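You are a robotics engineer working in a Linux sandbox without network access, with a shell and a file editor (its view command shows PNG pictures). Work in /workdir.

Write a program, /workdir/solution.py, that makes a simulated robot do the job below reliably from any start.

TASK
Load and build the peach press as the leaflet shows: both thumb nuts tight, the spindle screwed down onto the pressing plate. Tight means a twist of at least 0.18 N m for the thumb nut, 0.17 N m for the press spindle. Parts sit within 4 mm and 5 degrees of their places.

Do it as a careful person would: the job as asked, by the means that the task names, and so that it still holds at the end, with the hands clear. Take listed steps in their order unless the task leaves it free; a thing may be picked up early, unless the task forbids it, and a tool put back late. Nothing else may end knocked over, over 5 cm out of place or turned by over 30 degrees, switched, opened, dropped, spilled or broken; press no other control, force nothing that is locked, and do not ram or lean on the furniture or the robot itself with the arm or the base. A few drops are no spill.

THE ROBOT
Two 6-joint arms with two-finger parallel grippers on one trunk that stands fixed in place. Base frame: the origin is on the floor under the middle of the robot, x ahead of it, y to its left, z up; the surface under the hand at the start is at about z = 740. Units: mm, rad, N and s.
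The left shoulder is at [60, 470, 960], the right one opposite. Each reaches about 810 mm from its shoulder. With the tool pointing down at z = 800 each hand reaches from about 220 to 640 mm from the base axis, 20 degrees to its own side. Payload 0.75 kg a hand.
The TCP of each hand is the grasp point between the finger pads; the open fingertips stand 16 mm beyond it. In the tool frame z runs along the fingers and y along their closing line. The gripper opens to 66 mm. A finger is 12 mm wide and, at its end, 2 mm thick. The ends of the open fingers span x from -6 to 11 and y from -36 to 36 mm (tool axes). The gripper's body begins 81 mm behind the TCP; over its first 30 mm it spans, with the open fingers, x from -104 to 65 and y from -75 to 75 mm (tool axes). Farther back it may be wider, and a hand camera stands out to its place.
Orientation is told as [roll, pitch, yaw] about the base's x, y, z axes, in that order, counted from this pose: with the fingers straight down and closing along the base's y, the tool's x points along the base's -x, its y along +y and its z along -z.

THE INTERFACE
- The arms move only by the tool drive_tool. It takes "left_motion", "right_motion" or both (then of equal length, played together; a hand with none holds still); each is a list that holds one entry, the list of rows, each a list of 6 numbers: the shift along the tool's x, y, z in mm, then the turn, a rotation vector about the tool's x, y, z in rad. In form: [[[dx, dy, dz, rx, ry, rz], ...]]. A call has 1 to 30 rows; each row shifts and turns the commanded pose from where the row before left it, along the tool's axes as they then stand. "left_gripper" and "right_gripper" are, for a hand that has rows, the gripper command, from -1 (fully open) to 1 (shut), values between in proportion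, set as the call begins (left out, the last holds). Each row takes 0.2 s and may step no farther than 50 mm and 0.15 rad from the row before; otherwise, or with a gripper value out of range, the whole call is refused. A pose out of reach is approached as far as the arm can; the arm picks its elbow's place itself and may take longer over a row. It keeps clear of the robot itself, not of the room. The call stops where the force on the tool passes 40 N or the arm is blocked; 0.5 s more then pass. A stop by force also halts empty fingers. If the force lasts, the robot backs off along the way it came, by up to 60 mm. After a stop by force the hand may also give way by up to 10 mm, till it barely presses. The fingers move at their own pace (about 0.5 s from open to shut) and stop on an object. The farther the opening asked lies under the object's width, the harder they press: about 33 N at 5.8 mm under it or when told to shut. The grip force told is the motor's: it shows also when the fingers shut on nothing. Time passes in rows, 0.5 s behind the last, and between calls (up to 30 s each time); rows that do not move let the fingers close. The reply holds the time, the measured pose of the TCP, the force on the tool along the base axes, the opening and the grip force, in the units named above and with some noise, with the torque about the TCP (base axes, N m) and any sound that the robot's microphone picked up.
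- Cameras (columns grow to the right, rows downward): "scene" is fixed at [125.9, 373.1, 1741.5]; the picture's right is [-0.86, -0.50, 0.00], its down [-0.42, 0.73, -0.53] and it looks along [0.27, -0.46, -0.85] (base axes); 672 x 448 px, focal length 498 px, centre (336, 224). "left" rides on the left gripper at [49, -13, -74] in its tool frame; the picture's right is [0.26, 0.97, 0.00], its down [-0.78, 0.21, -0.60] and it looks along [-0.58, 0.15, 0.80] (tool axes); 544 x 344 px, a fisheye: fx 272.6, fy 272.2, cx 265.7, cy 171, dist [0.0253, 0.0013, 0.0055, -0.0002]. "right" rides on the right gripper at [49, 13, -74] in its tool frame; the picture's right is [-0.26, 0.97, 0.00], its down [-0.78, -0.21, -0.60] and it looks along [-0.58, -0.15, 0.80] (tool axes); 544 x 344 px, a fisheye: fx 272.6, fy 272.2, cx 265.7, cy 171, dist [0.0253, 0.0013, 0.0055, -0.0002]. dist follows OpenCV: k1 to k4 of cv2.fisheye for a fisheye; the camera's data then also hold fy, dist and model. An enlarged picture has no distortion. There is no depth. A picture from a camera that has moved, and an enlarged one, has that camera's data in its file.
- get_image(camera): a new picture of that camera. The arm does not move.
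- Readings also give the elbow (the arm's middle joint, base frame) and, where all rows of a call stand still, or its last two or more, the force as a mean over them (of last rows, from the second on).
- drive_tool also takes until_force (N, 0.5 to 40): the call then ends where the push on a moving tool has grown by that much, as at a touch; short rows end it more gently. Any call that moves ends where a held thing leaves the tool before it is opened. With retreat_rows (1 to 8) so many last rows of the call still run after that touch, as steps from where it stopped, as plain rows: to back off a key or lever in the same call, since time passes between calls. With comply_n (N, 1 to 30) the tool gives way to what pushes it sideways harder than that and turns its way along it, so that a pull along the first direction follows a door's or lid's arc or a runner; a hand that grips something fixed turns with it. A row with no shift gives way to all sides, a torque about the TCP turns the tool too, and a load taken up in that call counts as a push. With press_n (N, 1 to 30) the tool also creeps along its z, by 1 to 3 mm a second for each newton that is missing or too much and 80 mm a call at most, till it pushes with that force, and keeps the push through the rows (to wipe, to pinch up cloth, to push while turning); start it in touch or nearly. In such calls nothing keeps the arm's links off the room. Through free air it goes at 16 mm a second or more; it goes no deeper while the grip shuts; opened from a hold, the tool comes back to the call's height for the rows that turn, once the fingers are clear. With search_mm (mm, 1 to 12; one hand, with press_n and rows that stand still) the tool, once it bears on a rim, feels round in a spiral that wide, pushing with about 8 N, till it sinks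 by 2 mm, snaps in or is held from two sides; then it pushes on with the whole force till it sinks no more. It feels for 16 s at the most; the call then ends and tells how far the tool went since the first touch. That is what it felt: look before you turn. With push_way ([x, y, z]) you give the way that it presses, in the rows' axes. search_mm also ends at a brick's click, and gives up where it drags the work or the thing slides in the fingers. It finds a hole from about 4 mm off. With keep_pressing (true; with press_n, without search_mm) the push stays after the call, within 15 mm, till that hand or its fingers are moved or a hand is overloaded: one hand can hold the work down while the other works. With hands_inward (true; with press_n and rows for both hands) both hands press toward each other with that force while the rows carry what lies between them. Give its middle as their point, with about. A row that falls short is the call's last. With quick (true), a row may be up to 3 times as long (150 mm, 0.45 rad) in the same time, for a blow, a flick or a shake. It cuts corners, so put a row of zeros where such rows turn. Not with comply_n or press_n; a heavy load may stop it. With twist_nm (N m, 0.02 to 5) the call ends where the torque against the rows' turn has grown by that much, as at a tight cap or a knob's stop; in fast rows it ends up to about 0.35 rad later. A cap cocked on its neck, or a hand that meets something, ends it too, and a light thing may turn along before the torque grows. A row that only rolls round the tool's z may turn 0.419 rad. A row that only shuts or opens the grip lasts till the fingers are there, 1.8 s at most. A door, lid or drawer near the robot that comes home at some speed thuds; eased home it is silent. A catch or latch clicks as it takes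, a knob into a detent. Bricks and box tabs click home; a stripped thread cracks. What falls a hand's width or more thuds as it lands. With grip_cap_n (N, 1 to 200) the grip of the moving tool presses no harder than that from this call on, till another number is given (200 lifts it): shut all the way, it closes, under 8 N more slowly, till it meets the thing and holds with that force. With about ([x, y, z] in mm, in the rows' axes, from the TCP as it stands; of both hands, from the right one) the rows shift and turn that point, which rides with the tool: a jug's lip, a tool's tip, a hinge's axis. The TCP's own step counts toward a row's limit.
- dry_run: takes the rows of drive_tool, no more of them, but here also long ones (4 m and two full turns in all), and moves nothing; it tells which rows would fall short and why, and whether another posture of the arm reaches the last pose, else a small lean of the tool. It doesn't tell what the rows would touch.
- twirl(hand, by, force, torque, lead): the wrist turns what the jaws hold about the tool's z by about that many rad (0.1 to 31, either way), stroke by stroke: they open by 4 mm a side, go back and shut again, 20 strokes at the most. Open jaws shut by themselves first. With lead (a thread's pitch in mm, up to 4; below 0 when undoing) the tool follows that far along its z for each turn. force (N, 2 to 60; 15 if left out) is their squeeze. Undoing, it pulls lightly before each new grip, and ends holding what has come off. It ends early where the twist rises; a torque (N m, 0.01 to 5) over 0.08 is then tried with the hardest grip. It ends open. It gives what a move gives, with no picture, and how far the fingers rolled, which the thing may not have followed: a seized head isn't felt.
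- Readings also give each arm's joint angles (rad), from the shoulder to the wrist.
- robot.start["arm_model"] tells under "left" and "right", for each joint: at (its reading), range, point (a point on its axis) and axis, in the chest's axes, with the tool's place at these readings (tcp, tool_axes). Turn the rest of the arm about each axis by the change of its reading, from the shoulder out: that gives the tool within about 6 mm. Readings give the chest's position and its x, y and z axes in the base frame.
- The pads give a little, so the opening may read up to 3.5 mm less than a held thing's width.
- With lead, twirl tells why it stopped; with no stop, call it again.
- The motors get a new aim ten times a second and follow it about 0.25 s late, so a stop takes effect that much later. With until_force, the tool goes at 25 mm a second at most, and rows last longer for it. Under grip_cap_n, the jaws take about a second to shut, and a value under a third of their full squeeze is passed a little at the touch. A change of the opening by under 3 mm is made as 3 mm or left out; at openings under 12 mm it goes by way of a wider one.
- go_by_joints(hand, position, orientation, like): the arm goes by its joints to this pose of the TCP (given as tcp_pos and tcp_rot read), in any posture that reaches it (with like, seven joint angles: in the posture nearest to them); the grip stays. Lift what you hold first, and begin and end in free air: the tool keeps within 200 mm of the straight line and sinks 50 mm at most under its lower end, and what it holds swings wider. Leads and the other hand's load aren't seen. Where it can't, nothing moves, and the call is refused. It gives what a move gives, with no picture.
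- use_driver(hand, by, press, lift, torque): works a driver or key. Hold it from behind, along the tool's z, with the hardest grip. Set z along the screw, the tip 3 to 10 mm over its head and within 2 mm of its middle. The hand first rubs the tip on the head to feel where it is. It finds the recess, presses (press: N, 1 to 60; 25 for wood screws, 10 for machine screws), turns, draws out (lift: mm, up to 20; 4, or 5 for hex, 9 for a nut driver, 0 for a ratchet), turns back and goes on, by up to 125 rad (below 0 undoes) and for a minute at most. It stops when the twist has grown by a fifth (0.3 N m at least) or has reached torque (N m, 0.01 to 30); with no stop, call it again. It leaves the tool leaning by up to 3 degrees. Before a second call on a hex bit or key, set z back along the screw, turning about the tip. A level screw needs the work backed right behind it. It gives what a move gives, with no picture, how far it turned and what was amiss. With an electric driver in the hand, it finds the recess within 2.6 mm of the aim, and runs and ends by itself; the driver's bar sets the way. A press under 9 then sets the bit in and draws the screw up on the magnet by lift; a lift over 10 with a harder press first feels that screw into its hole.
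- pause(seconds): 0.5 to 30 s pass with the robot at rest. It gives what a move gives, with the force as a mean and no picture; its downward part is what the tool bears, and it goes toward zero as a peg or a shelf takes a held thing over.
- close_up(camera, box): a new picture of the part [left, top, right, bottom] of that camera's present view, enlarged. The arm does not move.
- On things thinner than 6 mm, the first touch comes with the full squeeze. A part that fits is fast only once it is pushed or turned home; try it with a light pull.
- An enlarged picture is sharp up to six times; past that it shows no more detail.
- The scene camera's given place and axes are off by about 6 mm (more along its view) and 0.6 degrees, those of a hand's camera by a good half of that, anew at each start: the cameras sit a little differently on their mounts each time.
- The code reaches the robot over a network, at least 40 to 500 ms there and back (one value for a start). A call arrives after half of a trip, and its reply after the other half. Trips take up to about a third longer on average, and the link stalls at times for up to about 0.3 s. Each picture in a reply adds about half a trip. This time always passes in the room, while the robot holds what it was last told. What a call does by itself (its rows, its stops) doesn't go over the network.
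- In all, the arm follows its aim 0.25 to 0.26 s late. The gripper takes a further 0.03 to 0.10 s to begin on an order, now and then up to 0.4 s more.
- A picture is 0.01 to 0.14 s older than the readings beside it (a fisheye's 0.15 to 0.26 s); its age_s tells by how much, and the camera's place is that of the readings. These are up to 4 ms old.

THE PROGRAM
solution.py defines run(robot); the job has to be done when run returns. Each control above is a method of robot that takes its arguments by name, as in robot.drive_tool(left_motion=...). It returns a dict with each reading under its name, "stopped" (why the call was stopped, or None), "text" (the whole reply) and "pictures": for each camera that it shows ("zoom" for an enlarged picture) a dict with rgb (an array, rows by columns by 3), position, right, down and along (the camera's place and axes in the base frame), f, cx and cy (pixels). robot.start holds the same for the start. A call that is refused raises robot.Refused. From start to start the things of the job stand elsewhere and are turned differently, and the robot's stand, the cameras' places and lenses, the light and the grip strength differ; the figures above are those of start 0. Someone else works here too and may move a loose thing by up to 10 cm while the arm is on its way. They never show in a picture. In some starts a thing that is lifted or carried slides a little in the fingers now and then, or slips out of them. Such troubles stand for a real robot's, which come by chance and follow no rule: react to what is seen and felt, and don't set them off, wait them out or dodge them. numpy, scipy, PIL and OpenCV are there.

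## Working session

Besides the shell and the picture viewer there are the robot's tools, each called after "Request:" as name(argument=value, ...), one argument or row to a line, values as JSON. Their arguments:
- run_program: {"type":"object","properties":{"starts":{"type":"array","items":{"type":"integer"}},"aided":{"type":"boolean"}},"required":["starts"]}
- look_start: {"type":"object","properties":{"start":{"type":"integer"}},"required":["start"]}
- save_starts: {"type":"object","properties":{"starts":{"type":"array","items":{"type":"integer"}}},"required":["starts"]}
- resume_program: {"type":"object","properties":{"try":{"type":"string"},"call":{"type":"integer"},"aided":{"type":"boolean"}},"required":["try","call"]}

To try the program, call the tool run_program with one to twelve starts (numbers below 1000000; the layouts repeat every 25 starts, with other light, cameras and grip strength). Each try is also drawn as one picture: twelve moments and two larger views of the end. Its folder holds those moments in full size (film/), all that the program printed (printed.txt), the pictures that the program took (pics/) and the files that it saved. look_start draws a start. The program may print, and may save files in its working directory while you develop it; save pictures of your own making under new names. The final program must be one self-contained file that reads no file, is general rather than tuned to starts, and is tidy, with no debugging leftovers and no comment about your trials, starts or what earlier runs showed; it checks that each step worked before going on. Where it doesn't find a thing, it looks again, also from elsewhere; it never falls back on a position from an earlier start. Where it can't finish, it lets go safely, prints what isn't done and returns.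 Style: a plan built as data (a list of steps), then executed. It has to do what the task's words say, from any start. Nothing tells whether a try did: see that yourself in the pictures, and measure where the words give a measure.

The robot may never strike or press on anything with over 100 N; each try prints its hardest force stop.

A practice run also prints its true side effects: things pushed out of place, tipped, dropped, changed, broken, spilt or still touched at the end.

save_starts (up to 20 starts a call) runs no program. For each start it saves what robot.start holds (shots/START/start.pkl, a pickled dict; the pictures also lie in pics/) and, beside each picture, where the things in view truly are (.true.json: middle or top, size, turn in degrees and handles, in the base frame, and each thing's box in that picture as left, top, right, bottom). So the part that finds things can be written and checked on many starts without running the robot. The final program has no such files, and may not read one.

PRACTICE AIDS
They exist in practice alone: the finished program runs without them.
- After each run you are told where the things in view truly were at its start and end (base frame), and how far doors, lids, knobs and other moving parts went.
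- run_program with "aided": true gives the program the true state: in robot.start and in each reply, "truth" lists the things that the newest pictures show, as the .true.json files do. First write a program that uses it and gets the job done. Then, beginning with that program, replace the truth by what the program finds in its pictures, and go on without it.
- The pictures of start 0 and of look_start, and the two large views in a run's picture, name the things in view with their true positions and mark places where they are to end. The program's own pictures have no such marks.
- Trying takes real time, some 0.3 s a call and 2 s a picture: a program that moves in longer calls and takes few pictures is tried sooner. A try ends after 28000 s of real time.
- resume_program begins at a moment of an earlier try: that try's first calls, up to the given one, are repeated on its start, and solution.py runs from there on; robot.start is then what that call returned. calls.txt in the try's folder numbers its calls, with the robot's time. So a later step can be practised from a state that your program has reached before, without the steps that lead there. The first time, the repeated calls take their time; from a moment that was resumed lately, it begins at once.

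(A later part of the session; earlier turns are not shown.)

Request:
run_program(
  starts=[143,144,145,146,148,149,150,152,153,157,158,160],
)

```text
start 143: the program ran to its end; ended at 1555 s after 1191 calls; force stops 0; side effects: none; picture: runs/078_start143/film.png
truly, at the start (base frame, mm): press base middle [635.0, -190.0, 811.0], turned -158.0 degrees; juice pan middle [370.0, -265.0, 753.0], turned -18.0 degrees; drain plate middle [519.0, 73.0, 764.0], turned -84.0 degrees; press sleeve middle [398.0, 265.0, 773.0], turned -144.0 degrees; peach ring middle [393.0, -414.0, 752.0], turned -92.0 degrees; divider plate middle [510.0, 157.0, 762.0], turned -84.0 degrees; peach ring middle [390.0, -489.0, 752.0], turned -92.0 degrees; pressing plate middle [528.0, -12.0, 779.0], turned -84.0 degrees; cross bar middle [503.0, -416.0, 748.0], turned -109.0 degrees; thumb nut middle [369.0, -121.0, 748.0], turned 146.0 degrees; thumb nut middle [667.0, -499.0, 748.0], turned 66.0 degrees; press spindle middle [385.0, -622.0, 756.0], turned -147.0 degrees; fruit dish middle [391.0, -452.0, 744.0], turned -92.0 degrees; spindle rest middle [607.0, -460.0, 760.0], turned -90.0 degrees; plate board middle [519.0, 73.0, 750.0], turned -84.0 degrees
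truly, at the end (base frame, mm): press base middle [434.0, -256.0, 811.0], turned -165.0 degrees; juice pan middle [434.0, -256.0, 765.0], turned -72.0 degrees; drain plate middle [435.0, -256.0, 760.0], turned -9.0 degrees; press sleeve middle [435.0, -257.0, 789.0], turned -107.0 degrees; peach ring middle [434.0, -257.0, 772.0], turned -91.0 degrees; divider plate middle [435.0, -257.0, 782.0], turned 17.0 degrees; peach ring middle [435.0, -257.0, 793.0], turned -60.0 degrees; pressing plate middle [434.0, -258.0, 820.0], turned -28.0 degrees; cross bar middle [433.0, -256.0, 863.0], turned -165.0 degrees; thumb nut middle [359.0, -276.0, 879.0], turned 108.0 degrees; thumb nut middle [510.0, -236.0, 879.0], turned 50.0 degrees; press spindle middle [433.0, -256.0, 879.0], turned -149.0 degrees; fruit dish middle [391.0, -452.0, 744.0], turned -92.0 degrees; spindle rest middle [607.0, -460.0, 760.0], turned -90.0 degrees
Done: look over the table
Done: bring the base within reach
Done: juice pan into the base
Done: drain plate onto the pin
Done: first peach ring
Done: divider plate
second peach ring: it does not sit well, taking it up again
Done: second peach ring
Done: sleeve over the stack
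Done: upper ring in the middle
Done: pressing plate into the sleeve
Done: cross bar onto the studs
first thumb nut: tight at 0.36 N m
Done: first thumb nut, tight
second thumb nut: tight at 0.35 N m
Done: second thumb nut, tight
press spindle: tight at 0.34 N m
Done: spindle down onto the pressing plate, tight
Done: hands clear

start 144: the program ran to its end; ended at 1660 s after 1235 calls; force stops 0; side effects: none; picture: runs/078_start144/film.png
truly, at the start (base frame, mm): press base middle [406.0, 2.0, 811.0], turned -37.0 degrees; juice pan middle [372.0, 234.0, 753.0], turned -98.0 degrees; drain plate middle [582.0, 307.0, 764.0], turned -69.0 degrees; press sleeve middle [339.0, 391.0, 773.0], turned -137.0 degrees; peach ring middle [401.0, -172.0, 752.0], turned -86.0 degrees; divider plate middle [551.0, 386.0, 762.0], turned -69.0 degrees; peach ring middle [406.0, -248.0, 752.0], turned -86.0 degrees; pressing plate middle [612.0, 227.0, 779.0], turned -69.0 degrees; cross bar middle [658.0, -95.0, 748.0], turned 119.0 degrees; thumb nut middle [627.0, -174.0, 748.0], turned 70.0 degrees; thumb nut middle [446.0, -343.0, 748.0], turned 50.0 degrees; press spindle middle [741.0, -304.0, 756.0], turned -42.0 degrees; fruit dish middle [404.0, -210.0, 744.0], turned -86.0 degrees; plate board middle [582.0, 307.0, 750.0], turned -69.0 degrees; spindle rest middle [544.0, -289.0, 760.0], turned -100.0 degrees
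truly, at the end (base frame, mm): press base middle [352.0, 121.0, 811.0], turned 0.0 degrees; juice pan middle [352.0, 121.0, 765.0], turned -64.0 degrees; drain plate middle [351.0, 121.0, 760.0], turned -176.0 degrees; press sleeve middle [351.0, 122.0, 789.0], turned -152.0 degrees; peach ring middle [351.0, 121.0, 793.0], turned 63.0 degrees; peach ring middle [351.0, 119.0, 772.0], turned 91.0 degrees; pressing plate middle [352.0, 121.0, 820.0], turned -120.0 degrees; cross bar middle [352.0, 120.0, 863.0], turned -180.0 degrees; thumb nut middle [274.0, 120.0, 879.0], turned 104.0 degrees; thumb nut middle [430.0, 121.0, 879.0], turned -170.0 degrees; press spindle middle [352.0, 120.0, 879.0], turned 170.0 degrees; spindle rest middle [544.0, -289.0, 760.0], turned -100.0 degrees; fruit dish middle [404.0, -210.0, 744.0], turned -86.0 degrees; plate board middle [582.0, 307.0, 750.0], turned -69.0 degrees
Done: look over the table
juice pan: the juice pan slipped out of the fingers
juice pan: looking for it again
Done: bring the base within reach
Done: juice pan into the base
Done: drain plate onto the pin
Done: first peach ring
Done: divider plate
Done: second peach ring
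Done: sleeve over the stack
Done: upper ring in the middle
Done: pressing plate into the sleeve
Done: cross bar onto the studs
first thumb nut: tight at 0.34 N m
Done: first thumb nut, tight
second thumb nut: tight at 0.36 N m
Done: second thumb nut, tight
press spindle: tight at 0.33 N m
Done: spindle down onto the pressing plate, tight
Done: hands clear

start 145: the program ran to its end; ended at 1868 s after 1230 calls; force stops 0; side effects: none; picture: runs/078_start145/film.png
truly, at the start (base frame, mm): press base middle [518.0, -27.0, 811.0], turned -81.0 degrees; juice pan middle [388.0, 209.0, 753.0], turned 92.0 degrees; drain plate middle [621.0, 269.0, 764.0], turned -95.0 degrees; press sleeve middle [383.0, 328.0, 773.0], turned 107.0 degrees; peach ring middle [333.0, -290.0, 752.0], turned -82.0 degrees; divider plate middle [628.0, 354.0, 762.0], turned -95.0 degrees; peach ring middle [344.0, -365.0, 752.0], turned -82.0 degrees; pressing plate middle [614.0, 184.0, 779.0], turned -95.0 degrees; cross bar middle [641.0, -387.0, 748.0], turned 65.0 degrees; thumb nut middle [641.0, -192.0, 748.0], turned -14.0 degrees; thumb nut middle [282.0, -26.0, 748.0], turned -112.0 degrees; press spindle middle [444.0, -252.0, 756.0], turned -149.0 degrees; fruit dish middle [339.0, -328.0, 744.0], turned -82.0 degrees; spindle rest middle [557.0, -310.0, 760.0], turned -90.0 degrees; plate board middle [621.0, 269.0, 750.0], turned -95.0 degrees
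truly, at the end (base frame, mm): press base middle [368.0, -47.0, 811.0], turned -26.0 degrees; juice pan middle [368.0, -47.0, 765.0], turned 142.0 degrees; drain plate middle [367.0, -46.0, 760.0], turned -146.0 degrees; press sleeve middle [368.0, -46.0, 789.0], turned 144.0 degrees; peach ring middle [368.0, -47.0, 793.0], turned -3.0 degrees; peach ring middle [368.0, -47.0, 772.0], turned -33.0 degrees; pressing plate middle [369.0, -47.0, 820.0], turned -175.0 degrees; cross bar middle [367.0, -47.0, 863.0], turned -26.0 degrees; thumb nut middle [298.0, -13.0, 879.0], turned -124.0 degrees; thumb nut middle [438.0, -81.0, 879.0], turned -14.0 degrees; press spindle middle [367.0, -47.0, 879.0], turned -141.0 degrees; fruit dish middle [339.0, -329.0, 744.0], turned -82.0 degrees; spindle rest middle [557.0, -310.0, 760.0], turned -90.0 degrees
Done: look over the table
Done: bring the base within reach
Done: juice pan into the base
Done: drain plate onto the pin
first peach ring: it does not sit well, taking it up again
Done: first peach ring
Done: divider plate
Done: second peach ring
Done: sleeve over the stack
Done: upper ring in the middle
Done: pressing plate into the sleeve
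cross bar: no hold, trying again
Done: cross bar onto the studs
first thumb nut: tight at 0.37 N m
Done: first thumb nut, tight
second thumb nut: tight at 0.35 N m
Done: second thumb nut, tight
press spindle: tight at 0.36 N m
Done: spindle down onto the pressing plate, tight
Done: hands clear

start 146: the program ran to its end; ended at 1656 s after 1017 calls; force stops 0; side effects: none; picture: runs/078_start146/film.png
truly, at the start (base frame, mm): press base middle [425.0, -77.0, 811.0], turned -165.0 degrees; juice pan middle [331.0, 163.0, 753.0], turned 132.0 degrees; drain plate middle [527.0, 252.0, 764.0], turned -84.0 degrees; press sleeve middle [377.0, 389.0, 773.0], turned -180.0 degrees; peach ring middle [283.0, -313.0, 752.0], turned -94.0 degrees; divider plate middle [518.0, 336.0, 762.0], turned -84.0 degrees; peach ring middle [277.0, -388.0, 752.0], turned -94.0 degrees; pressing plate middle [537.0, 168.0, 779.0], turned -84.0 degrees; cross bar middle [482.0, -307.0, 759.0], turned -175.0 degrees; thumb nut middle [620.0, -321.0, 748.0], turned -86.0 degrees; thumb nut middle [304.0, -209.0, 748.0], turned 129.0 degrees; press spindle middle [381.0, -431.0, 756.0], turned -58.0 degrees; fruit dish middle [280.0, -351.0, 744.0], turned -94.0 degrees; spindle rest middle [494.0, -367.0, 760.0], turned -85.0 degrees; plate board middle [527.0, 252.0, 750.0], turned -84.0 degrees
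truly, at the end (base frame, mm): press base middle [320.0, -107.0, 811.0], turned -163.0 degrees; juice pan middle [321.0, -107.0, 765.0], turned -164.0 degrees; drain plate middle [320.0, -106.0, 760.0], turned -83.0 degrees; press sleeve middle [320.0, -107.0, 789.0], turned -78.0 degrees; peach ring middle [320.0, -107.0, 772.0], turned -90.0 degrees; divider plate middle [320.0, -107.0, 782.0], turned -68.0 degrees; pressing plate middle [321.0, -108.0, 820.0], turned -155.0 degrees; cross bar middle [321.0, -107.0, 863.0], turned -163.0 degrees; thumb nut middle [246.0, -130.0, 879.0], turned -37.0 degrees; thumb nut middle [395.0, -84.0, 879.0], turned -94.0 degrees; press spindle middle [321.0, -107.0, 879.0], turned -145.0 degrees; spindle rest middle [494.0, -367.0, 760.0], turned -85.0 degrees; fruit dish middle [280.0, -351.0, 744.0], turned -94.0 degrees; plate board middle [527.0, 252.0, 750.0], turned -84.0 degrees
Done: look over the table
Done: bring the base within reach
Done: juice pan into the base
Done: drain plate onto the pin
Done: first peach ring
Done: divider plate
Done: second peach ring
press sleeve: looking for it again
Done: sleeve over the stack
Done: upper ring in the middle
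Done: pressing plate into the sleeve
Done: cross bar onto the studs
first thumb nut: tight at 0.37 N m
Done: first thumb nut, tight
second thumb nut: tight at 0.37 N m
Done: second thumb nut, tight
press spindle: tight at 0.34 N m
Done: spindle down onto the pressing plate, tight
Done: hands clear

start 148: the program ran to its end; ended at 1404 s after 1018 calls; force stops 0; side effects: none; picture: runs/078_start148/film.png
truly, at the start (base frame, mm): press base middle [359.0, -62.0, 811.0], turned -170.0 degrees; juice pan middle [593.0, -49.0, 753.0], turned 144.0 degrees; drain plate middle [608.0, 189.0, 764.0], turned -96.0 degrees; press sleeve middle [358.0, 188.0, 773.0], turned 77.0 degrees; peach ring middle [319.0, -366.0, 752.0], turned -76.0 degrees; divider plate middle [616.0, 274.0, 762.0], turned -96.0 degrees; peach ring middle [338.0, -440.0, 752.0], turned -76.0 degrees; pressing plate middle [600.0, 105.0, 779.0], turned -96.0 degrees; cross bar middle [649.0, -464.0, 754.0], turned -163.0 degrees; thumb nut middle [501.0, -271.0, 748.0], turned -40.0 degrees; thumb nut middle [408.0, -236.0, 748.0], turned -82.0 degrees; press spindle middle [560.0, -186.0, 756.0], turned 26.0 degrees; fruit dish middle [329.0, -403.0, 744.0], turned -76.0 degrees; plate board middle [608.0, 189.0, 750.0], turned -96.0 degrees
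truly, at the end (base frame, mm): press base middle [348.0, -93.0, 811.0], turned 178.0 degrees; juice pan middle [348.0, -93.0, 765.0], turned -164.0 degrees; drain plate middle [348.0, -93.0, 760.0], turned -123.0 degrees; press sleeve middle [347.0, -92.0, 789.0], turned -74.0 degrees; peach ring middle [347.0, -92.0, 772.0], turned -107.0 degrees; divider plate middle [348.0, -92.0, 782.0], turned -113.0 degrees; peach ring middle [347.0, -93.0, 793.0], turned -19.0 degrees; pressing plate middle [347.0, -93.0, 820.0], turned -155.0 degrees; cross bar middle [348.0, -93.0, 863.0], turned 178.0 degrees; thumb nut middle [270.0, -90.0, 879.0], turned -39.0 degrees; thumb nut middle [426.0, -96.0, 879.0], turned -82.0 degrees; press spindle middle [348.0, -93.0, 879.0], turned -30.0 degrees; fruit dish middle [329.0, -403.0, 744.0], turned -76.0 degrees; spindle rest middle [613.0, -411.0, 760.0], turned -68.0 degrees
Done: look over the table
Done: bring the base within reach
Done: juice pan into the base
Done: drain plate onto the pin
Done: first peach ring
Done: divider plate
Done: second peach ring
Done: sleeve over the stack
Done: upper ring in the middle
Done: pressing plate into the sleeve
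Done: cross bar onto the studs
first thumb nut: tight at 0.39 N m
Done: first thumb nut, tight
second thumb nut: tight at 0.35 N m
Done: second thumb nut, tight
press spindle: tight at 0.34 N m
Done: spindle down onto the pressing plate, tight
Done: hands clear

start 149: the program ran to its end; ended at 1965 s after 1084 calls; force stops 0; side effects: none; picture: runs/078_start149/film.png
truly, at the start (base frame, mm): press base middle [546.0, -1.0, 811.0], turned 73.0 degrees; juice pan middle [374.0, 39.0, 753.0], turned -82.0 degrees; drain plate middle [571.0, 307.0, 764.0], turned -91.0 degrees; press sleeve middle [430.0, 277.0, 773.0], turned 33.0 degrees; peach ring middle [380.0, -301.0, 752.0], turned -118.0 degrees; divider plate middle [572.0, 392.0, 762.0], turned -91.0 degrees; peach ring middle [344.0, -368.0, 752.0], turned -118.0 degrees; pressing plate middle [570.0, 222.0, 779.0], turned -91.0 degrees; cross bar middle [416.0, -262.0, 761.0], turned -7.0 degrees; thumb nut middle [483.0, -368.0, 748.0], turned 0.0 degrees; thumb nut middle [476.0, -248.0, 749.0], turned 27.0 degrees; press spindle middle [540.0, -520.0, 756.0], turned -33.0 degrees; fruit dish middle [362.0, -335.0, 744.0], turned -118.0 degrees; spindle rest middle [557.0, -310.0, 760.0], turned -90.0 degrees
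truly, at the end (base frame, mm): press base middle [371.0, -121.0, 811.0], turned 33.0 degrees; juice pan middle [371.0, -121.0, 765.0], turned -161.0 degrees; drain plate middle [371.0, -121.0, 760.0], turned -86.0 degrees; press sleeve middle [371.0, -119.0, 789.0], turned -156.0 degrees; peach ring middle [371.0, -120.0, 793.0], turned -83.0 degrees; divider plate middle [372.0, -120.0, 782.0], turned 155.0 degrees; peach ring middle [372.0, -121.0, 772.0], turned 169.0 degrees; pressing plate middle [372.0, -121.0, 820.0], turned -179.0 degrees; cross bar middle [372.0, -121.0, 863.0], turned 33.0 degrees; thumb nut middle [437.0, -78.0, 879.0], turned 41.0 degrees; thumb nut middle [306.0, -163.0, 879.0], turned 20.0 degrees; press spindle middle [372.0, -121.0, 879.0], turned -57.0 degrees; fruit dish middle [362.0, -335.0, 744.0], turned -118.0 degrees; spindle rest middle [557.0, -310.0, 760.0], turned -90.0 degrees; plate board middle [571.0, 307.0, 750.0], turned -91.0 degrees
Done: look over the table
Done: bring the base within reach
Done: juice pan into the base
Done: drain plate onto the pin
Done: first peach ring
Done: divider plate
Done: second peach ring
Done: sleeve over the stack
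Done: upper ring in the middle
Done: pressing plate into the sleeve
Done: cross bar onto the studs
first thumb nut: tight at 0.35 N m
Done: first thumb nut, tight
second thumb nut: tight at 0.39 N m
Done: second thumb nut, tight
press spindle: tight at 0.33 N m
Done: spindle down onto the pressing plate, tight
Done: hands clear

start 150: the program ran to its end; ended at 1480 s after 1069 calls; force stops 0; side effects: none; picture: runs/078_start150/film.png
truly, at the start (base frame, mm): press base middle [418.0, -176.0, 811.0], turned 6.0 degrees; juice pan middle [427.0, 89.0, 753.0], turned -103.0 degrees; drain plate middle [681.0, 151.0, 764.0], turned -122.0 degrees; press sleeve middle [486.0, 281.0, 773.0], turned 105.0 degrees; peach ring middle [375.0, -426.0, 752.0], turned -87.0 degrees; divider plate middle [725.0, 224.0, 762.0], turned -122.0 degrees; peach ring middle [379.0, -502.0, 752.0], turned -87.0 degrees; pressing plate middle [636.0, 79.0, 779.0], turned -122.0 degrees; cross bar middle [523.0, -391.0, 752.0], turned 16.0 degrees; thumb nut middle [508.0, -296.0, 748.0], turned 1.0 degrees; press spindle middle [729.0, -533.0, 756.0], turned 26.0 degrees; fruit dish middle [377.0, -464.0, 744.0], turned -87.0 degrees; spindle rest middle [593.0, -490.0, 760.0], turned -95.0 degrees; plate board middle [681.0, 151.0, 750.0], turned -122.0 degrees
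truly, at the end (base frame, mm): press base middle [380.0, -104.0, 811.0], turned -16.0 degrees; juice pan middle [379.0, -104.0, 765.0], turned 144.0 degrees; drain plate middle [378.0, -104.0, 760.0], turned -170.0 degrees; press sleeve middle [379.0, -104.0, 789.0], turned -72.0 degrees; peach ring middle [378.0, -105.0, 772.0], turned 5.0 degrees; divider plate middle [379.0, -103.0, 782.0], turned -180.0 degrees; peach ring middle [379.0, -104.0, 793.0], turned -41.0 degrees; pressing plate middle [379.0, -104.0, 820.0], turned -165.0 degrees; cross bar middle [379.0, -104.0, 863.0], turned -16.0 degrees; thumb nut middle [305.0, -82.0, 879.0], turned -80.0 degrees; thumb nut middle [454.0, -126.0, 879.0], turned 13.0 degrees; press spindle middle [379.0, -104.0, 879.0], turned -170.0 degrees; fruit dish middle [377.0, -464.0, 744.0], turned -87.0 degrees; spindle rest middle [593.0, -490.0, 760.0], turned -95.0 degrees
Done: look over the table
Done: bring the base within reach
Done: juice pan into the base
drain plate: no hold, trying again
Done: drain plate onto the pin
Done: first peach ring
Done: divider plate
Done: second peach ring
Done: sleeve over the stack
Done: upper ring in the middle
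Done: pressing plate into the sleeve
Done: cross bar onto the studs
first thumb nut: tight at 0.35 N m
Done: first thumb nut, tight
second thumb nut: tight at 0.35 N m
Done: second thumb nut, tight
press spindle: tight at 0.35 N m
Done: spindle down onto the pressing plate, tight
Done: hands clear

start 152: the program ran to its end; ended at 1770 s after 1063 calls; force stops 0; side effects: none; picture: runs/078_start152/film.png
truly, at the start (base frame, mm): press base middle [379.0, -16.0, 811.0], turned 135.0 degrees; juice pan middle [249.0, 397.0, 753.0], turned -165.0 degrees; drain plate middle [566.0, 297.0, 764.0], turned -66.0 degrees; press sleeve middle [402.0, 361.0, 773.0], turned -64.0 degrees; peach ring middle [301.0, -212.0, 752.0], turned -106.0 degrees; divider plate middle [531.0, 374.0, 762.0], turned -66.0 degrees; peach ring middle [280.0, -285.0, 752.0], turned -106.0 degrees; pressing plate middle [601.0, 219.0, 779.0], turned -66.0 degrees; cross bar middle [564.0, -2.0, 748.0], turned 69.0 degrees; thumb nut middle [395.0, -460.0, 748.0], turned 73.0 degrees; thumb nut middle [596.0, -243.0, 748.0], turned 31.0 degrees; press spindle middle [423.0, -357.0, 756.0], turned 98.0 degrees; fruit dish middle [291.0, -249.0, 744.0], turned -106.0 degrees; spindle rest middle [507.0, -310.0, 760.0], turned -90.0 degrees
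truly, at the end (base frame, mm): press base middle [324.0, -45.0, 811.0], turned 156.0 degrees; juice pan middle [323.0, -45.0, 765.0], turned -142.0 degrees; drain plate middle [323.0, -44.0, 760.0], turned 165.0 degrees; press sleeve middle [323.0, -44.0, 789.0], turned 144.0 degrees; peach ring middle [322.0, -45.0, 793.0], turned -26.0 degrees; divider plate middle [324.0, -44.0, 782.0], turned 132.0 degrees; peach ring middle [324.0, -45.0, 772.0], turned -24.0 degrees; pressing plate middle [323.0, -45.0, 820.0], turned -105.0 degrees; cross bar middle [323.0, -45.0, 863.0], turned 156.0 degrees; thumb nut middle [252.0, -14.0, 879.0], turned -164.0 degrees; thumb nut middle [395.0, -76.0, 879.0], turned 63.0 degrees; press spindle middle [323.0, -45.0, 879.0], turned 177.0 degrees; spindle rest middle [507.0, -310.0, 760.0], turned -90.0 degrees; fruit dish middle [291.0, -249.0, 744.0], turned -106.0 degrees; plate board middle [566.0, 297.0, 750.0], turned -66.0 degrees
Done: look over the table
Done: bring the base within reach
Done: juice pan into the base
Done: drain plate onto the pin
Done: first peach ring
Done: divider plate
second peach ring: it does not sit well, taking it up again
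Done: second peach ring
Done: sleeve over the stack
Done: upper ring in the middle
Done: pressing plate into the sleeve
Done: cross bar onto the studs
first thumb nut: tight at 0.35 N m
Done: first thumb nut, tight
second thumb nut: tight at 0.35 N m
Done: second thumb nut, tight
press spindle: tight at 0.33 N m
Done: spindle down onto the pressing plate, tight
Done: hands clear

start 153: the program ran to its end; ended at 1508 s after 1120 calls; force stops 0; side effects: none; picture: runs/078_start153/film.png
truly, at the start (base frame, mm): press base middle [375.0, -105.0, 811.0], turned -73.0 degrees; juice pan middle [347.0, 135.0, 753.0], turned -53.0 degrees; drain plate middle [541.0, 257.0, 764.0], turned -106.0 degrees; press sleeve middle [328.0, 329.0, 773.0], turned 61.0 degrees; peach ring middle [260.0, -309.0, 752.0], turned -57.0 degrees; divider plate middle [565.0, 339.0, 762.0], turned -106.0 degrees; peach ring middle [302.0, -373.0, 752.0], turned -57.0 degrees; pressing plate middle [517.0, 176.0, 779.0], turned -106.0 degrees; cross bar middle [584.0, -100.0, 748.0], turned -83.0 degrees; thumb nut middle [669.0, -239.0, 748.0], turned -50.0 degrees; thumb nut middle [238.0, -40.0, 748.0], turned 82.0 degrees; press spindle middle [449.0, -286.0, 756.0], turned 102.0 degrees; fruit dish middle [281.0, -341.0, 744.0], turned -57.0 degrees; spindle rest middle [507.0, -360.0, 760.0], turned -90.0 degrees; plate board middle [541.0, 257.0, 750.0], turned -106.0 degrees; leaflet middle [740.0, 46.0, 873.0], turned -93.0 degrees
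truly, at the end (base frame, mm): press base middle [349.0, -53.0, 811.0], turned -67.0 degrees; juice pan middle [348.0, -53.0, 765.0], turned -10.0 degrees; drain plate middle [349.0, -53.0, 760.0], turned -15.0 degrees; press sleeve middle [350.0, -52.0, 789.0], turned -151.0 degrees; peach ring middle [348.0, -54.0, 772.0], turned -18.0 degrees; divider plate middle [350.0, -52.0, 782.0], turned 110.0 degrees; peach ring middle [351.0, -54.0, 793.0], turned 26.0 degrees; pressing plate middle [349.0, -54.0, 820.0], turned -53.0 degrees; cross bar middle [349.0, -53.0, 863.0], turned -68.0 degrees; thumb nut middle [379.0, -125.0, 879.0], turned -146.0 degrees; thumb nut middle [319.0, 19.0, 879.0], turned -178.0 degrees; press spindle middle [349.0, -53.0, 879.0], turned -148.0 degrees; spindle rest middle [507.0, -360.0, 760.0], turned -90.0 degrees; fruit dish middle [281.0, -341.0, 744.0], turned -57.0 degrees; plate board middle [541.0, 257.0, 750.0], turned -106.0 degrees
Done: look over the table
Done: bring the base within reach
juice pan: the juice pan slipped out of the fingers
juice pan: looking for it again
Done: juice pan into the base
Done: drain plate onto the pin
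Done: first peach ring
Done: divider plate
Done: second peach ring
press sleeve: looking for it again
Done: sleeve over the stack
Done: upper ring in the middle
Done: pressing plate into the sleeve
Done: cross bar onto the studs
first thumb nut: tight at 0.37 N m
Done: first thumb nut, tight
second thumb nut: no hold, trying again
second thumb nut: tight at 0.35 N m
Done: second thumb nut, tight
press spindle: tight at 0.34 N m
Done: spindle down onto the pressing plate, tight
Done: hands clear

start 157: the program ran to its end; ended at 1516 s after 1050 calls; force stops 0; side effects: none; picture: runs/078_start157/film.png
truly, at the start (base frame, mm): press base middle [437.0, -96.0, 811.0], turned 173.0 degrees; juice pan middle [399.0, 158.0, 753.0], turned 126.0 degrees; drain plate middle [617.0, 167.0, 764.0], turned -68.0 degrees; press sleeve middle [420.0, 294.0, 773.0], turned 109.0 degrees; peach ring middle [460.0, -254.0, 752.0], turned -90.0 degrees; divider plate middle [586.0, 246.0, 762.0], turned -68.0 degrees; peach ring middle [461.0, -330.0, 752.0], turned -90.0 degrees; pressing plate middle [649.0, 88.0, 779.0], turned -68.0 degrees; cross bar middle [701.0, -293.0, 748.0], turned 83.0 degrees; thumb nut middle [347.0, -264.0, 748.0], turned 49.0 degrees; thumb nut middle [739.0, -421.0, 748.0], turned -82.0 degrees; press spindle middle [572.0, -459.0, 756.0], turned 95.0 degrees; fruit dish middle [461.0, -292.0, 744.0], turned -90.0 degrees; spindle rest middle [605.0, -344.0, 760.0], turned -82.0 degrees
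truly, at the end (base frame, mm): press base middle [391.0, -87.0, 811.0], turned 174.0 degrees; juice pan middle [391.0, -87.0, 765.0], turned 30.0 degrees; drain plate middle [390.0, -86.0, 760.0], turned -119.0 degrees; press sleeve middle [391.0, -87.0, 789.0], turned -116.0 degrees; peach ring middle [391.0, -87.0, 772.0], turned -111.0 degrees; divider plate middle [390.0, -86.0, 782.0], turned -89.0 degrees; peach ring middle [390.0, -87.0, 793.0], turned -95.0 degrees; pressing plate middle [390.0, -88.0, 820.0], turned -113.0 degrees; cross bar middle [392.0, -86.0, 863.0], turned 174.0 degrees; thumb nut middle [469.0, -94.0, 879.0], turned 154.0 degrees; thumb nut middle [314.0, -79.0, 879.0], turned -128.0 degrees; press spindle middle [392.0, -86.0, 879.0], turned 141.0 degrees; fruit dish middle [461.0, -292.0, 744.0], turned -90.0 degrees; spindle rest middle [605.0, -344.0, 760.0], turned -82.0 degrees
Done: look over the table
Done: bring the base within reach
Done: juice pan into the base
Done: drain plate onto the pin
Done: first peach ring
Done: divider plate
Done: second peach ring
Done: sleeve over the stack
Done: upper ring in the middle
Done: pressing plate into the sleeve
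Done: cross bar onto the studs
first thumb nut: tight at 0.35 N m
Done: first thumb nut, tight
second thumb nut: tight at 0.36 N m
Done: second thumb nut, tight
press spindle: tight at 0.35 N m
Done: spindle down onto the pressing plate, tight
Done: hands clear

start 158: the program ran to its end; ended at 1720 s after 1237 calls; force stops 0; side effects: none; picture: runs/078_start158/film.png
truly, at the start (base frame, mm): press base middle [542.0, 21.0, 811.0], turned 72.0 degrees; juice pan middle [358.0, 231.0, 753.0], turned 175.0 degrees; drain plate middle [589.0, 329.0, 764.0], turned -94.0 degrees; press sleeve middle [480.0, 259.0, 773.0], turned -32.0 degrees; peach ring middle [342.0, -294.0, 752.0], turned -87.0 degrees; divider plate middle [595.0, 414.0, 762.0], turned -94.0 degrees; peach ring middle [346.0, -370.0, 752.0], turned -87.0 degrees; pressing plate middle [583.0, 245.0, 779.0], turned -94.0 degrees; cross bar middle [390.0, -34.0, 748.0], turned 103.0 degrees; thumb nut middle [339.0, -173.0, 748.0], turned 25.0 degrees; thumb nut middle [536.0, -410.0, 748.0], turned -137.0 degrees; press spindle middle [493.0, -172.0, 756.0], turned 165.0 degrees; fruit dish middle [344.0, -332.0, 744.0], turned -87.0 degrees; spindle rest middle [607.0, -310.0, 760.0], turned -90.0 degrees; plate board middle [589.0, 329.0, 750.0], turned -94.0 degrees
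truly, at the end (base frame, mm): press base middle [408.0, -56.0, 811.0], turned 130.0 degrees; juice pan middle [407.0, -57.0, 765.0], turned -172.0 degrees; drain plate middle [408.0, -57.0, 760.0], turned -52.0 degrees; press sleeve middle [407.0, -57.0, 789.0], turned 78.0 degrees; peach ring middle [410.0, -56.0, 772.0], turned 144.0 degrees; divider plate middle [408.0, -57.0, 782.0], turned -103.0 degrees; peach ring middle [407.0, -57.0, 793.0], turned -134.0 degrees; pressing plate middle [407.0, -56.0, 820.0], turned -43.0 degrees; cross bar middle [408.0, -56.0, 863.0], turned 130.0 degrees; thumb nut middle [458.0, -116.0, 879.0], turned 7.0 degrees; thumb nut middle [357.0, 3.0, 879.0], turned -79.0 degrees; press spindle middle [408.0, -56.0, 879.0], turned -167.0 degrees; fruit dish middle [344.0, -332.0, 744.0], turned -87.0 degrees; spindle rest middle [607.0, -310.0, 760.0], turned -90.0 degrees; plate board middle [589.0, 329.0, 750.0], turned -94.0 degrees
Done: look over the table
Done: bring the base within reach
juice pan: looking for it again
press base: looking for it again
press base: looking for it again
Done: juice pan into the base
drain plate: no hold, trying again
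Done: drain plate onto the pin
Done: first peach ring
Done: divider plate
Done: second peach ring
Done: sleeve over the stack
Done: upper ring in the middle
Done: pressing plate into the sleeve
Done: cross bar onto the studs
first thumb nut: tight at 0.34 N m
Done: first thumb nut, tight
second thumb nut: tight at 0.36 N m
Done: second thumb nut, tight
press spindle: tight at 0.36 N m
Done: spindle down onto the pressing plate, tight
Done: hands clear

start 160: the program ran to its end; ended at 1787 s after 1175 calls; force stops 0; side effects: none; picture: runs/078_start160/film.png
truly, at the start (base frame, mm): press base middle [329.0, -138.0, 811.0], turned -143.0 degrees; juice pan middle [280.0, 102.0, 753.0], turned 177.0 degrees; drain plate middle [502.0, 264.0, 764.0], turned -106.0 degrees; press sleeve middle [278.0, 243.0, 773.0], turned -175.0 degrees; peach ring middle [296.0, -369.0, 752.0], turned -88.0 degrees; divider plate middle [525.0, 346.0, 762.0], turned -106.0 degrees; peach ring middle [298.0, -445.0, 752.0], turned -88.0 degrees; pressing plate middle [478.0, 182.0, 779.0], turned -106.0 degrees; cross bar middle [606.0, -96.0, 748.0], turned 119.0 degrees; thumb nut middle [506.0, -306.0, 748.0], turned 48.0 degrees; thumb nut middle [414.0, -308.0, 748.0], turned 8.0 degrees; press spindle middle [605.0, -366.0, 758.0], turned 52.0 degrees; fruit dish middle [297.0, -407.0, 744.0], turned -88.0 degrees; plate board middle [502.0, 264.0, 750.0], turned -106.0 degrees; leaflet middle [781.0, -60.0, 873.0], turned -90.0 degrees
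truly, at the end (base frame, mm): press base middle [329.0, -138.0, 811.0], turned -143.0 degrees; juice pan middle [329.0, -138.0, 765.0], turned 178.0 degrees; drain plate middle [329.0, -137.0, 760.0], turned 123.0 degrees; press sleeve middle [328.0, -136.0, 789.0], turned 26.0 degrees; divider plate middle [329.0, -137.0, 782.0], turned -57.0 degrees; pressing plate middle [328.0, -138.0, 820.0], turned -177.0 degrees; cross bar middle [328.0, -138.0, 863.0], turned 38.0 degrees; thumb nut middle [267.0, -185.0, 879.0], turned 64.0 degrees; thumb nut middle [391.0, -91.0, 879.0], turned 17.0 degrees; press spindle middle [328.0, -138.0, 879.0], turned -70.0 degrees; fruit dish middle [297.0, -407.0, 744.0], turned -88.0 degrees; spindle rest middle [600.0, -315.0, 760.0], turned -79.0 degrees; plate board middle [502.0, 264.0, 750.0], turned -106.0 degrees
Done: look over the table
Done: bring the base within reach
Done: juice pan into the base
Done: drain plate onto the pin
Done: first peach ring
divider plate: the divider plate slipped out of the fingers
divider plate: looking for it again
Done: divider plate
Done: second peach ring
Done: sleeve over the stack
Done: upper ring in the middle
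Done: pressing plate into the sleeve
cross bar: it does not go down, trying again
Done: cross bar onto the studs
first thumb nut: tight at 0.36 N m
Done: first thumb nut, tight
second thumb nut: tight at 0.33 N m
Done: second thumb nut, tight
press spindle: tight at 0.33 N m
Done: spindle down onto the pressing plate, tight
Done: hands clear
```

```bash
cd /workdir && cmp solution.py tmp/solution_078.py && echo same && python3 -m py_compile solution.py && echo compiles && wc -l solution.py && grep -nE "open\(|pickle|np\.load|imread|imwrite|truth|start [0-9]+|TODO|debug" solution.py | head; ls runs | grep '^078' ; ls runs/078_start143 | head -20
```

```text
same
compiles
2616 solution.py
078_start143
078_start144
078_start145
078_start146
078_start148
078_start149
078_start150
078_start152
078_start153
078_start157
078_start158
078_start160
calls.txt
film
film.png
pics
printed.txt
solution.py
```

View /workdir/runs/078_start160/film.png

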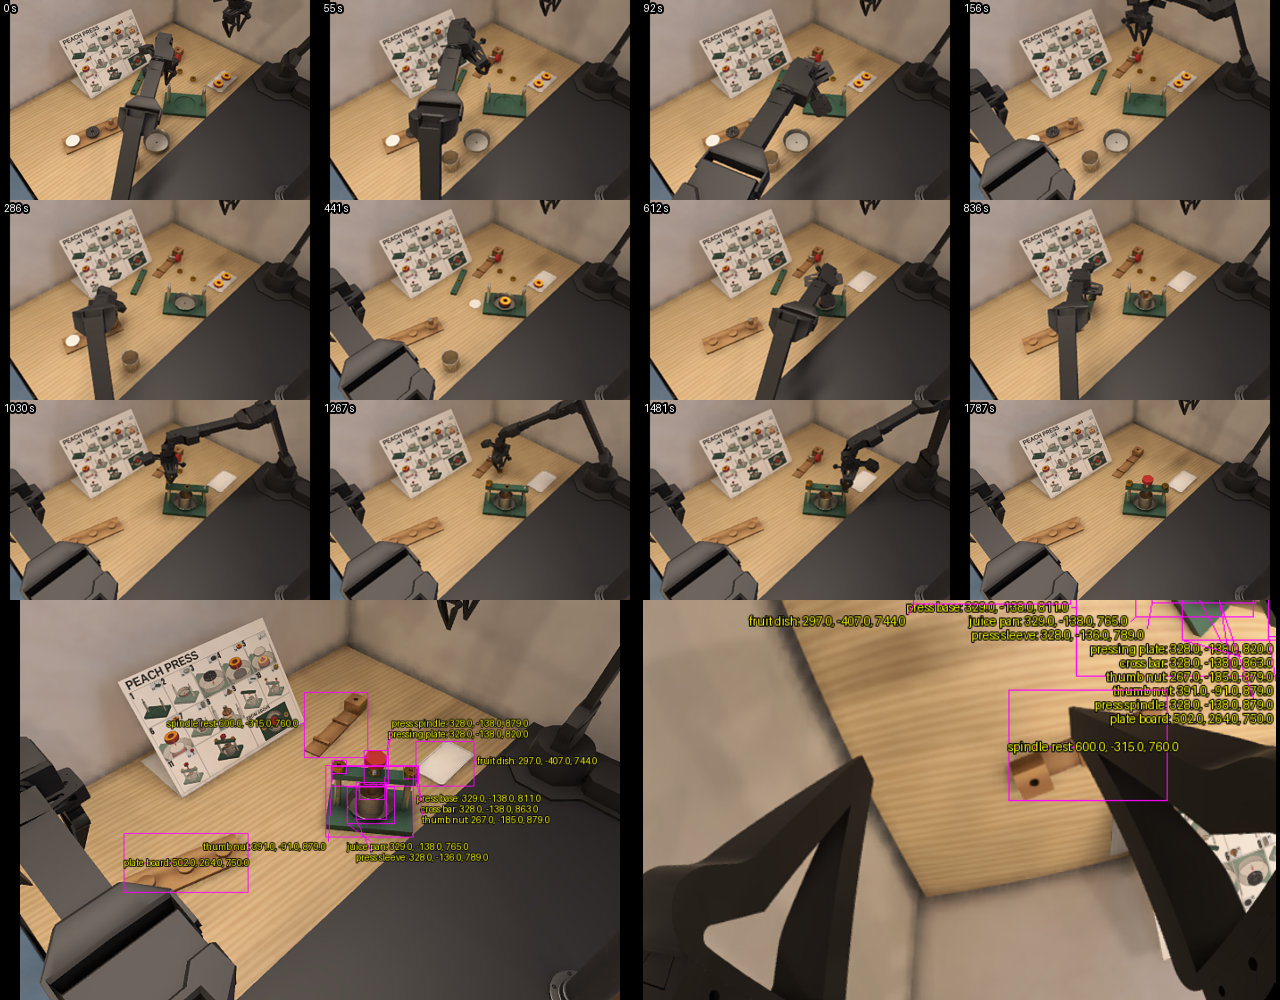

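View /workdir/runs/078_start153/film.png

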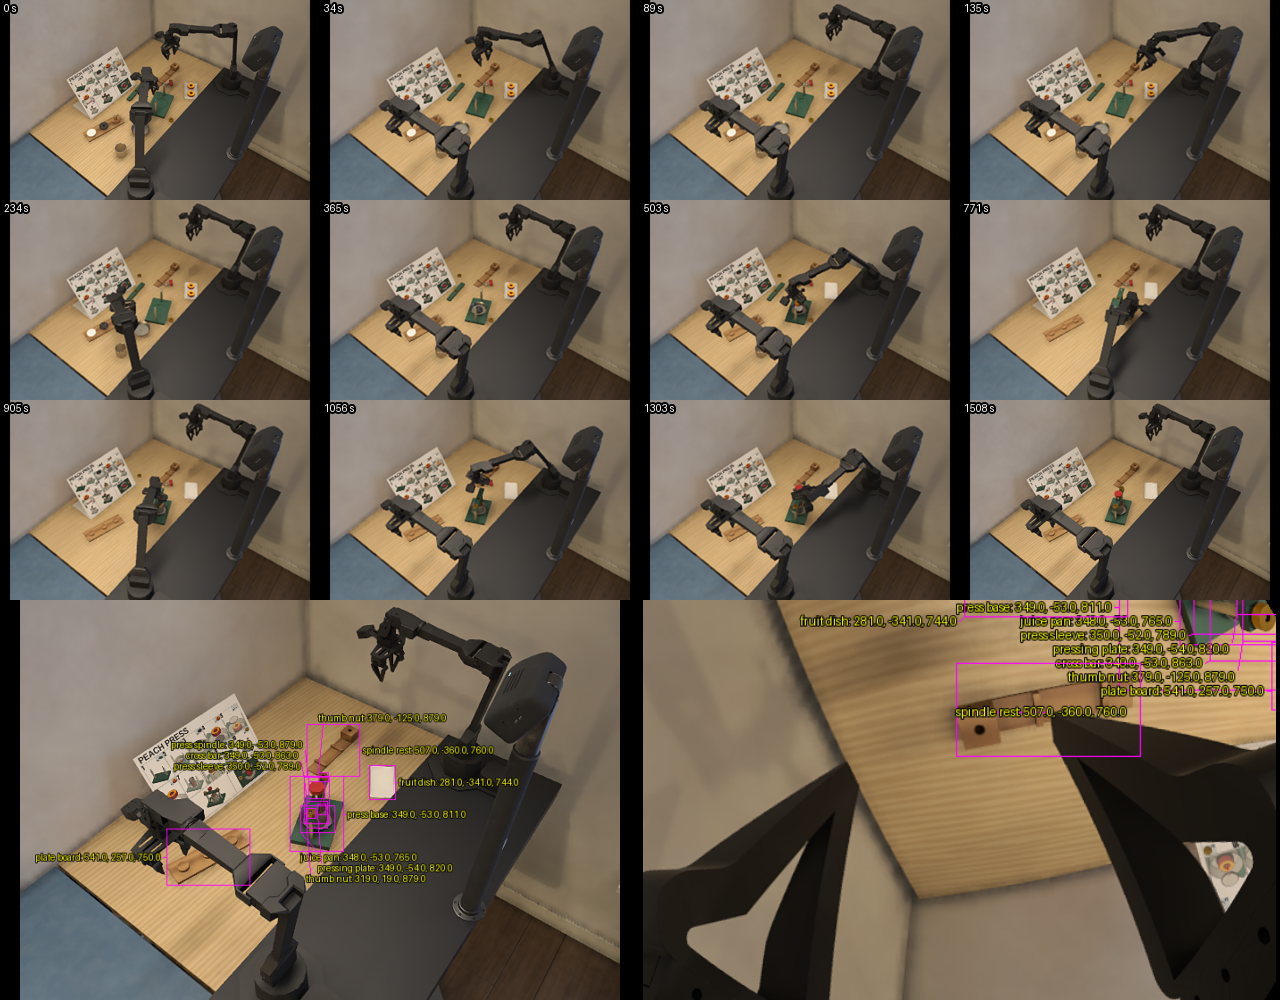

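```bash
cd /workdir && for d in runs/078_start*; do echo "== $d"; cmp $d/solution.py solution.py; tail -n 30 $d/printed.txt | cut -c1-170; done
```

```text
== runs/078_start143
Done: look over the table
Done: bring the base within reach
Done: juice pan into the base
Done: drain plate onto the pin
Done: first peach ring
Done: divider plate
second peach ring: it does not sit well, taking it up again
Done: second peach ring
Done: sleeve over the stack
Done: upper ring in the middle
Done: pressing plate into the sleeve
Done: cross bar onto the studs
first thumb nut: tight at 0.36 N m
Done: first thumb nut, tight
second thumb nut: tight at 0.35 N m
Done: second thumb nut, tight
press spindle: tight at 0.34 N m
Done: spindle down onto the pressing plate, tight
Done: hands clear
== runs/078_start144
Done: look over the table
juice pan: the juice pan slipped out of the fingers
juice pan: looking for it again
Done: bring the base within reach
Done: juice pan into the base
Done: drain plate onto the pin
Done: first peach ring
Done: divider plate
Done: second peach ring
Done: sleeve over the stack
Done: upper ring in the middle
Done: pressing plate into the sleeve
Done: cross bar onto the studs
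first thumb nut: tight at 0.34 N m
Done: first thumb nut, tight
second thumb nut: tight at 0.36 N m
Done: second thumb nut, tight
press spindle: tight at 0.33 N m
Done: spindle down onto the pressing plate, tight
Done: hands clear
== runs/078_start145
Done: look over the table
Done: bring the base within reach
Done: juice pan into the base
Done: drain plate onto the pin
first peach ring: it does not sit well, taking it up again
Done: first peach ring
Done: divider plate
Done: second peach ring
Done: sleeve over the stack
Done: upper ring in the middle
Done: pressing plate into the sleeve
cross bar: no hold, trying again
Done: cross bar onto the studs
first thumb nut: tight at 0.37 N m
Done: first thumb nut, tight
second thumb nut: tight at 0.35 N m
Done: second thumb nut, tight
press spindle: tight at 0.36 N m
Done: spindle down onto the pressing plate, tight
Done: hands clear
== runs/078_start146
Done: look over the table
Done: bring the base within reach
Done: juice pan into the base
Done: drain plate onto the pin
Done: first peach ring
Done: divider plate
Done: second peach ring
press sleeve: looking for it again
Done: sleeve over the stack
Done: upper ring in the middle
Done: pressing plate into the sleeve
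Done: cross bar onto the studs
first thumb nut: tight at 0.37 N m
Done: first thumb nut, tight
second thumb nut: tight at 0.37 N m
Done: second thumb nut, tight
press spindle: tight at 0.34 N m
Done: spindle down onto the pressing plate, tight
Done: hands clear
== runs/078_start148
Done: look over the table
Done: bring the base within reach
Done: juice pan into the base
Done: drain plate onto the pin
Done: first peach ring
Done: divider plate
Done: second peach ring
Done: sleeve over the stack
Done: upper ring in the middle
Done: pressing plate into the sleeve
Done: cross bar onto the studs
first thumb nut: tight at 0.39 N m
Done: first thumb nut, tight
second thumb nut: tight at 0.35 N m
Done: second thumb nut, tight
press spindle: tight at 0.34 N m
Done: spindle down onto the pressing plate, tight
Done: hands clear
== runs/078_start149
Done: look over the table
Done: bring the base within reach
Done: juice pan into the base
Done: drain plate onto the pin
Done: first peach ring
Done: divider plate
Done: second peach ring
Done: sleeve over the stack
Done: upper ring in the middle
Done: pressing plate into the sleeve
Done: cross bar onto the studs
first thumb nut: tight at 0.35 N m
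Done: first thumb nut, tight
second thumb nut: tight at 0.39 N m
Done: second thumb nut, tight
press spindle: tight at 0.33 N m
Done: spindle down onto the pressing plate, tight
Done: hands clear
== runs/078_start150
Done: look over the table
Done: bring the base within reach
Done: juice pan into the base
drain plate: no hold, trying again
Done: drain plate onto the pin
Done: first peach ring
Done: divider plate
Done: second peach ring
Done: sleeve over the stack
Done: upper ring in the middle
Done: pressing plate into the sleeve
Done: cross bar onto the studs
first thumb nut: tight at 0.35 N m
Done: first thumb nut, tight
second thumb nut: tight at 0.35 N m
Done: second thumb nut, tight
press spindle: tight at 0.35 N m
Done: spindle down onto the pressing plate, tight
Done: hands clear
== runs/078_start152
Done: look over the table
Done: bring the base within reach
Done: juice pan into the base
Done: drain plate onto the pin
Done: first peach ring
Done: divider plate
second peach ring: it does not sit well, taking it up again
Done: second peach ring
Done: sleeve over the stack
Done: upper ring in the middle
Done: pressing plate into the sleeve
Done: cross bar onto the studs
first thumb nut: tight at 0.35 N m
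Done: first thumb nut, tight
second thumb nut: tight at 0.35 N m
Done: second thumb nut, tight
press spindle: tight at 0.33 N m
Done: spindle down onto the pressing plate, tight
Done: hands clear
== runs/078_start153
Done: look over the table
Done: bring the base within reach
juice pan: the juice pan slipped out of the fingers
juice pan: looking for it again
Done: juice pan into the base
Done: drain plate onto the pin
Done: first peach ring
Done: divider plate
Done: second peach ring
press sleeve: looking for it again
Done: sleeve over the stack
Done: upper ring in the middle
Done: pressing plate into the sleeve
Done: cross bar onto the studs
first thumb nut: tight at 0.37 N m
Done: first thumb nut, tight
second thumb nut: no hold, trying again
second thumb nut: tight at 0.35 N m
Done: second thumb nut, tight
press spindle: tight at 0.34 N m
Done: spindle down onto the pressing plate, tight
Done: hands clear
== runs/078_start157
Done: look over the table
Done: bring the base within reach
Done: juice pan into the base
Done: drain plate onto the pin
Done: first peach ring
Done: divider plate
Done: second peach ring
Done: sleeve over the stack
Done: upper ring in the middle
Done: pressing plate into the sleeve
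Done: cross bar onto the studs
first thumb nut: tight at 0.35 N m
Done: first thumb nut, tight
second thumb nut: tight at 0.36 N m
Done: second thumb nut, tight
press spindle: tight at 0.35 N m
Done: spindle down onto the pressing plate, tight
Done: hands clear
== runs/078_start158
Done: look over the table
Done: bring the base within reach
juice pan: looking for it again
press base: looking for it again
press base: looking for it again
Done: juice pan into the base
drain plate: no hold, trying again
Done: drain plate onto the pin
Done: first peach ring
Done: divider plate
Done: second peach ring
Done: sleeve over the stack
Done: upper ring in the middle
Done: pressing plate into the sleeve
Done: cross bar onto the studs
first thumb nut: tight at 0.34 N m
Done: first thumb nut, tight
second thumb nut: tight at 0.36 N m
Done: second thumb nut, tight
press spindle: tight at 0.36 N m
Done: spindle down onto the pressing plate, tight
Done: hands clear
== runs/078_start160
Done: look over the table
Done: bring the base within reach
Done: juice pan into the base
Done: drain plate onto the pin
Done: first peach ring
divider plate: the divider plate slipped out of the fingers
divider plate: looking for it again
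Done: divider plate
Done: second peach ring
Done: sleeve over the stack
Done: upper ring in the middle
Done: pressing plate into the sleeve
cross bar: it does not go down, trying again
Done: cross bar onto the studs
first thumb nut: tight at 0.36 N m
Done: first thumb nut, tight
second thumb nut: tight at 0.33 N m
Done: second thumb nut, tight
press spindle: tight at 0.33 N m
Done: spindle down onto the pressing plate, tight
Done: hands clear
```

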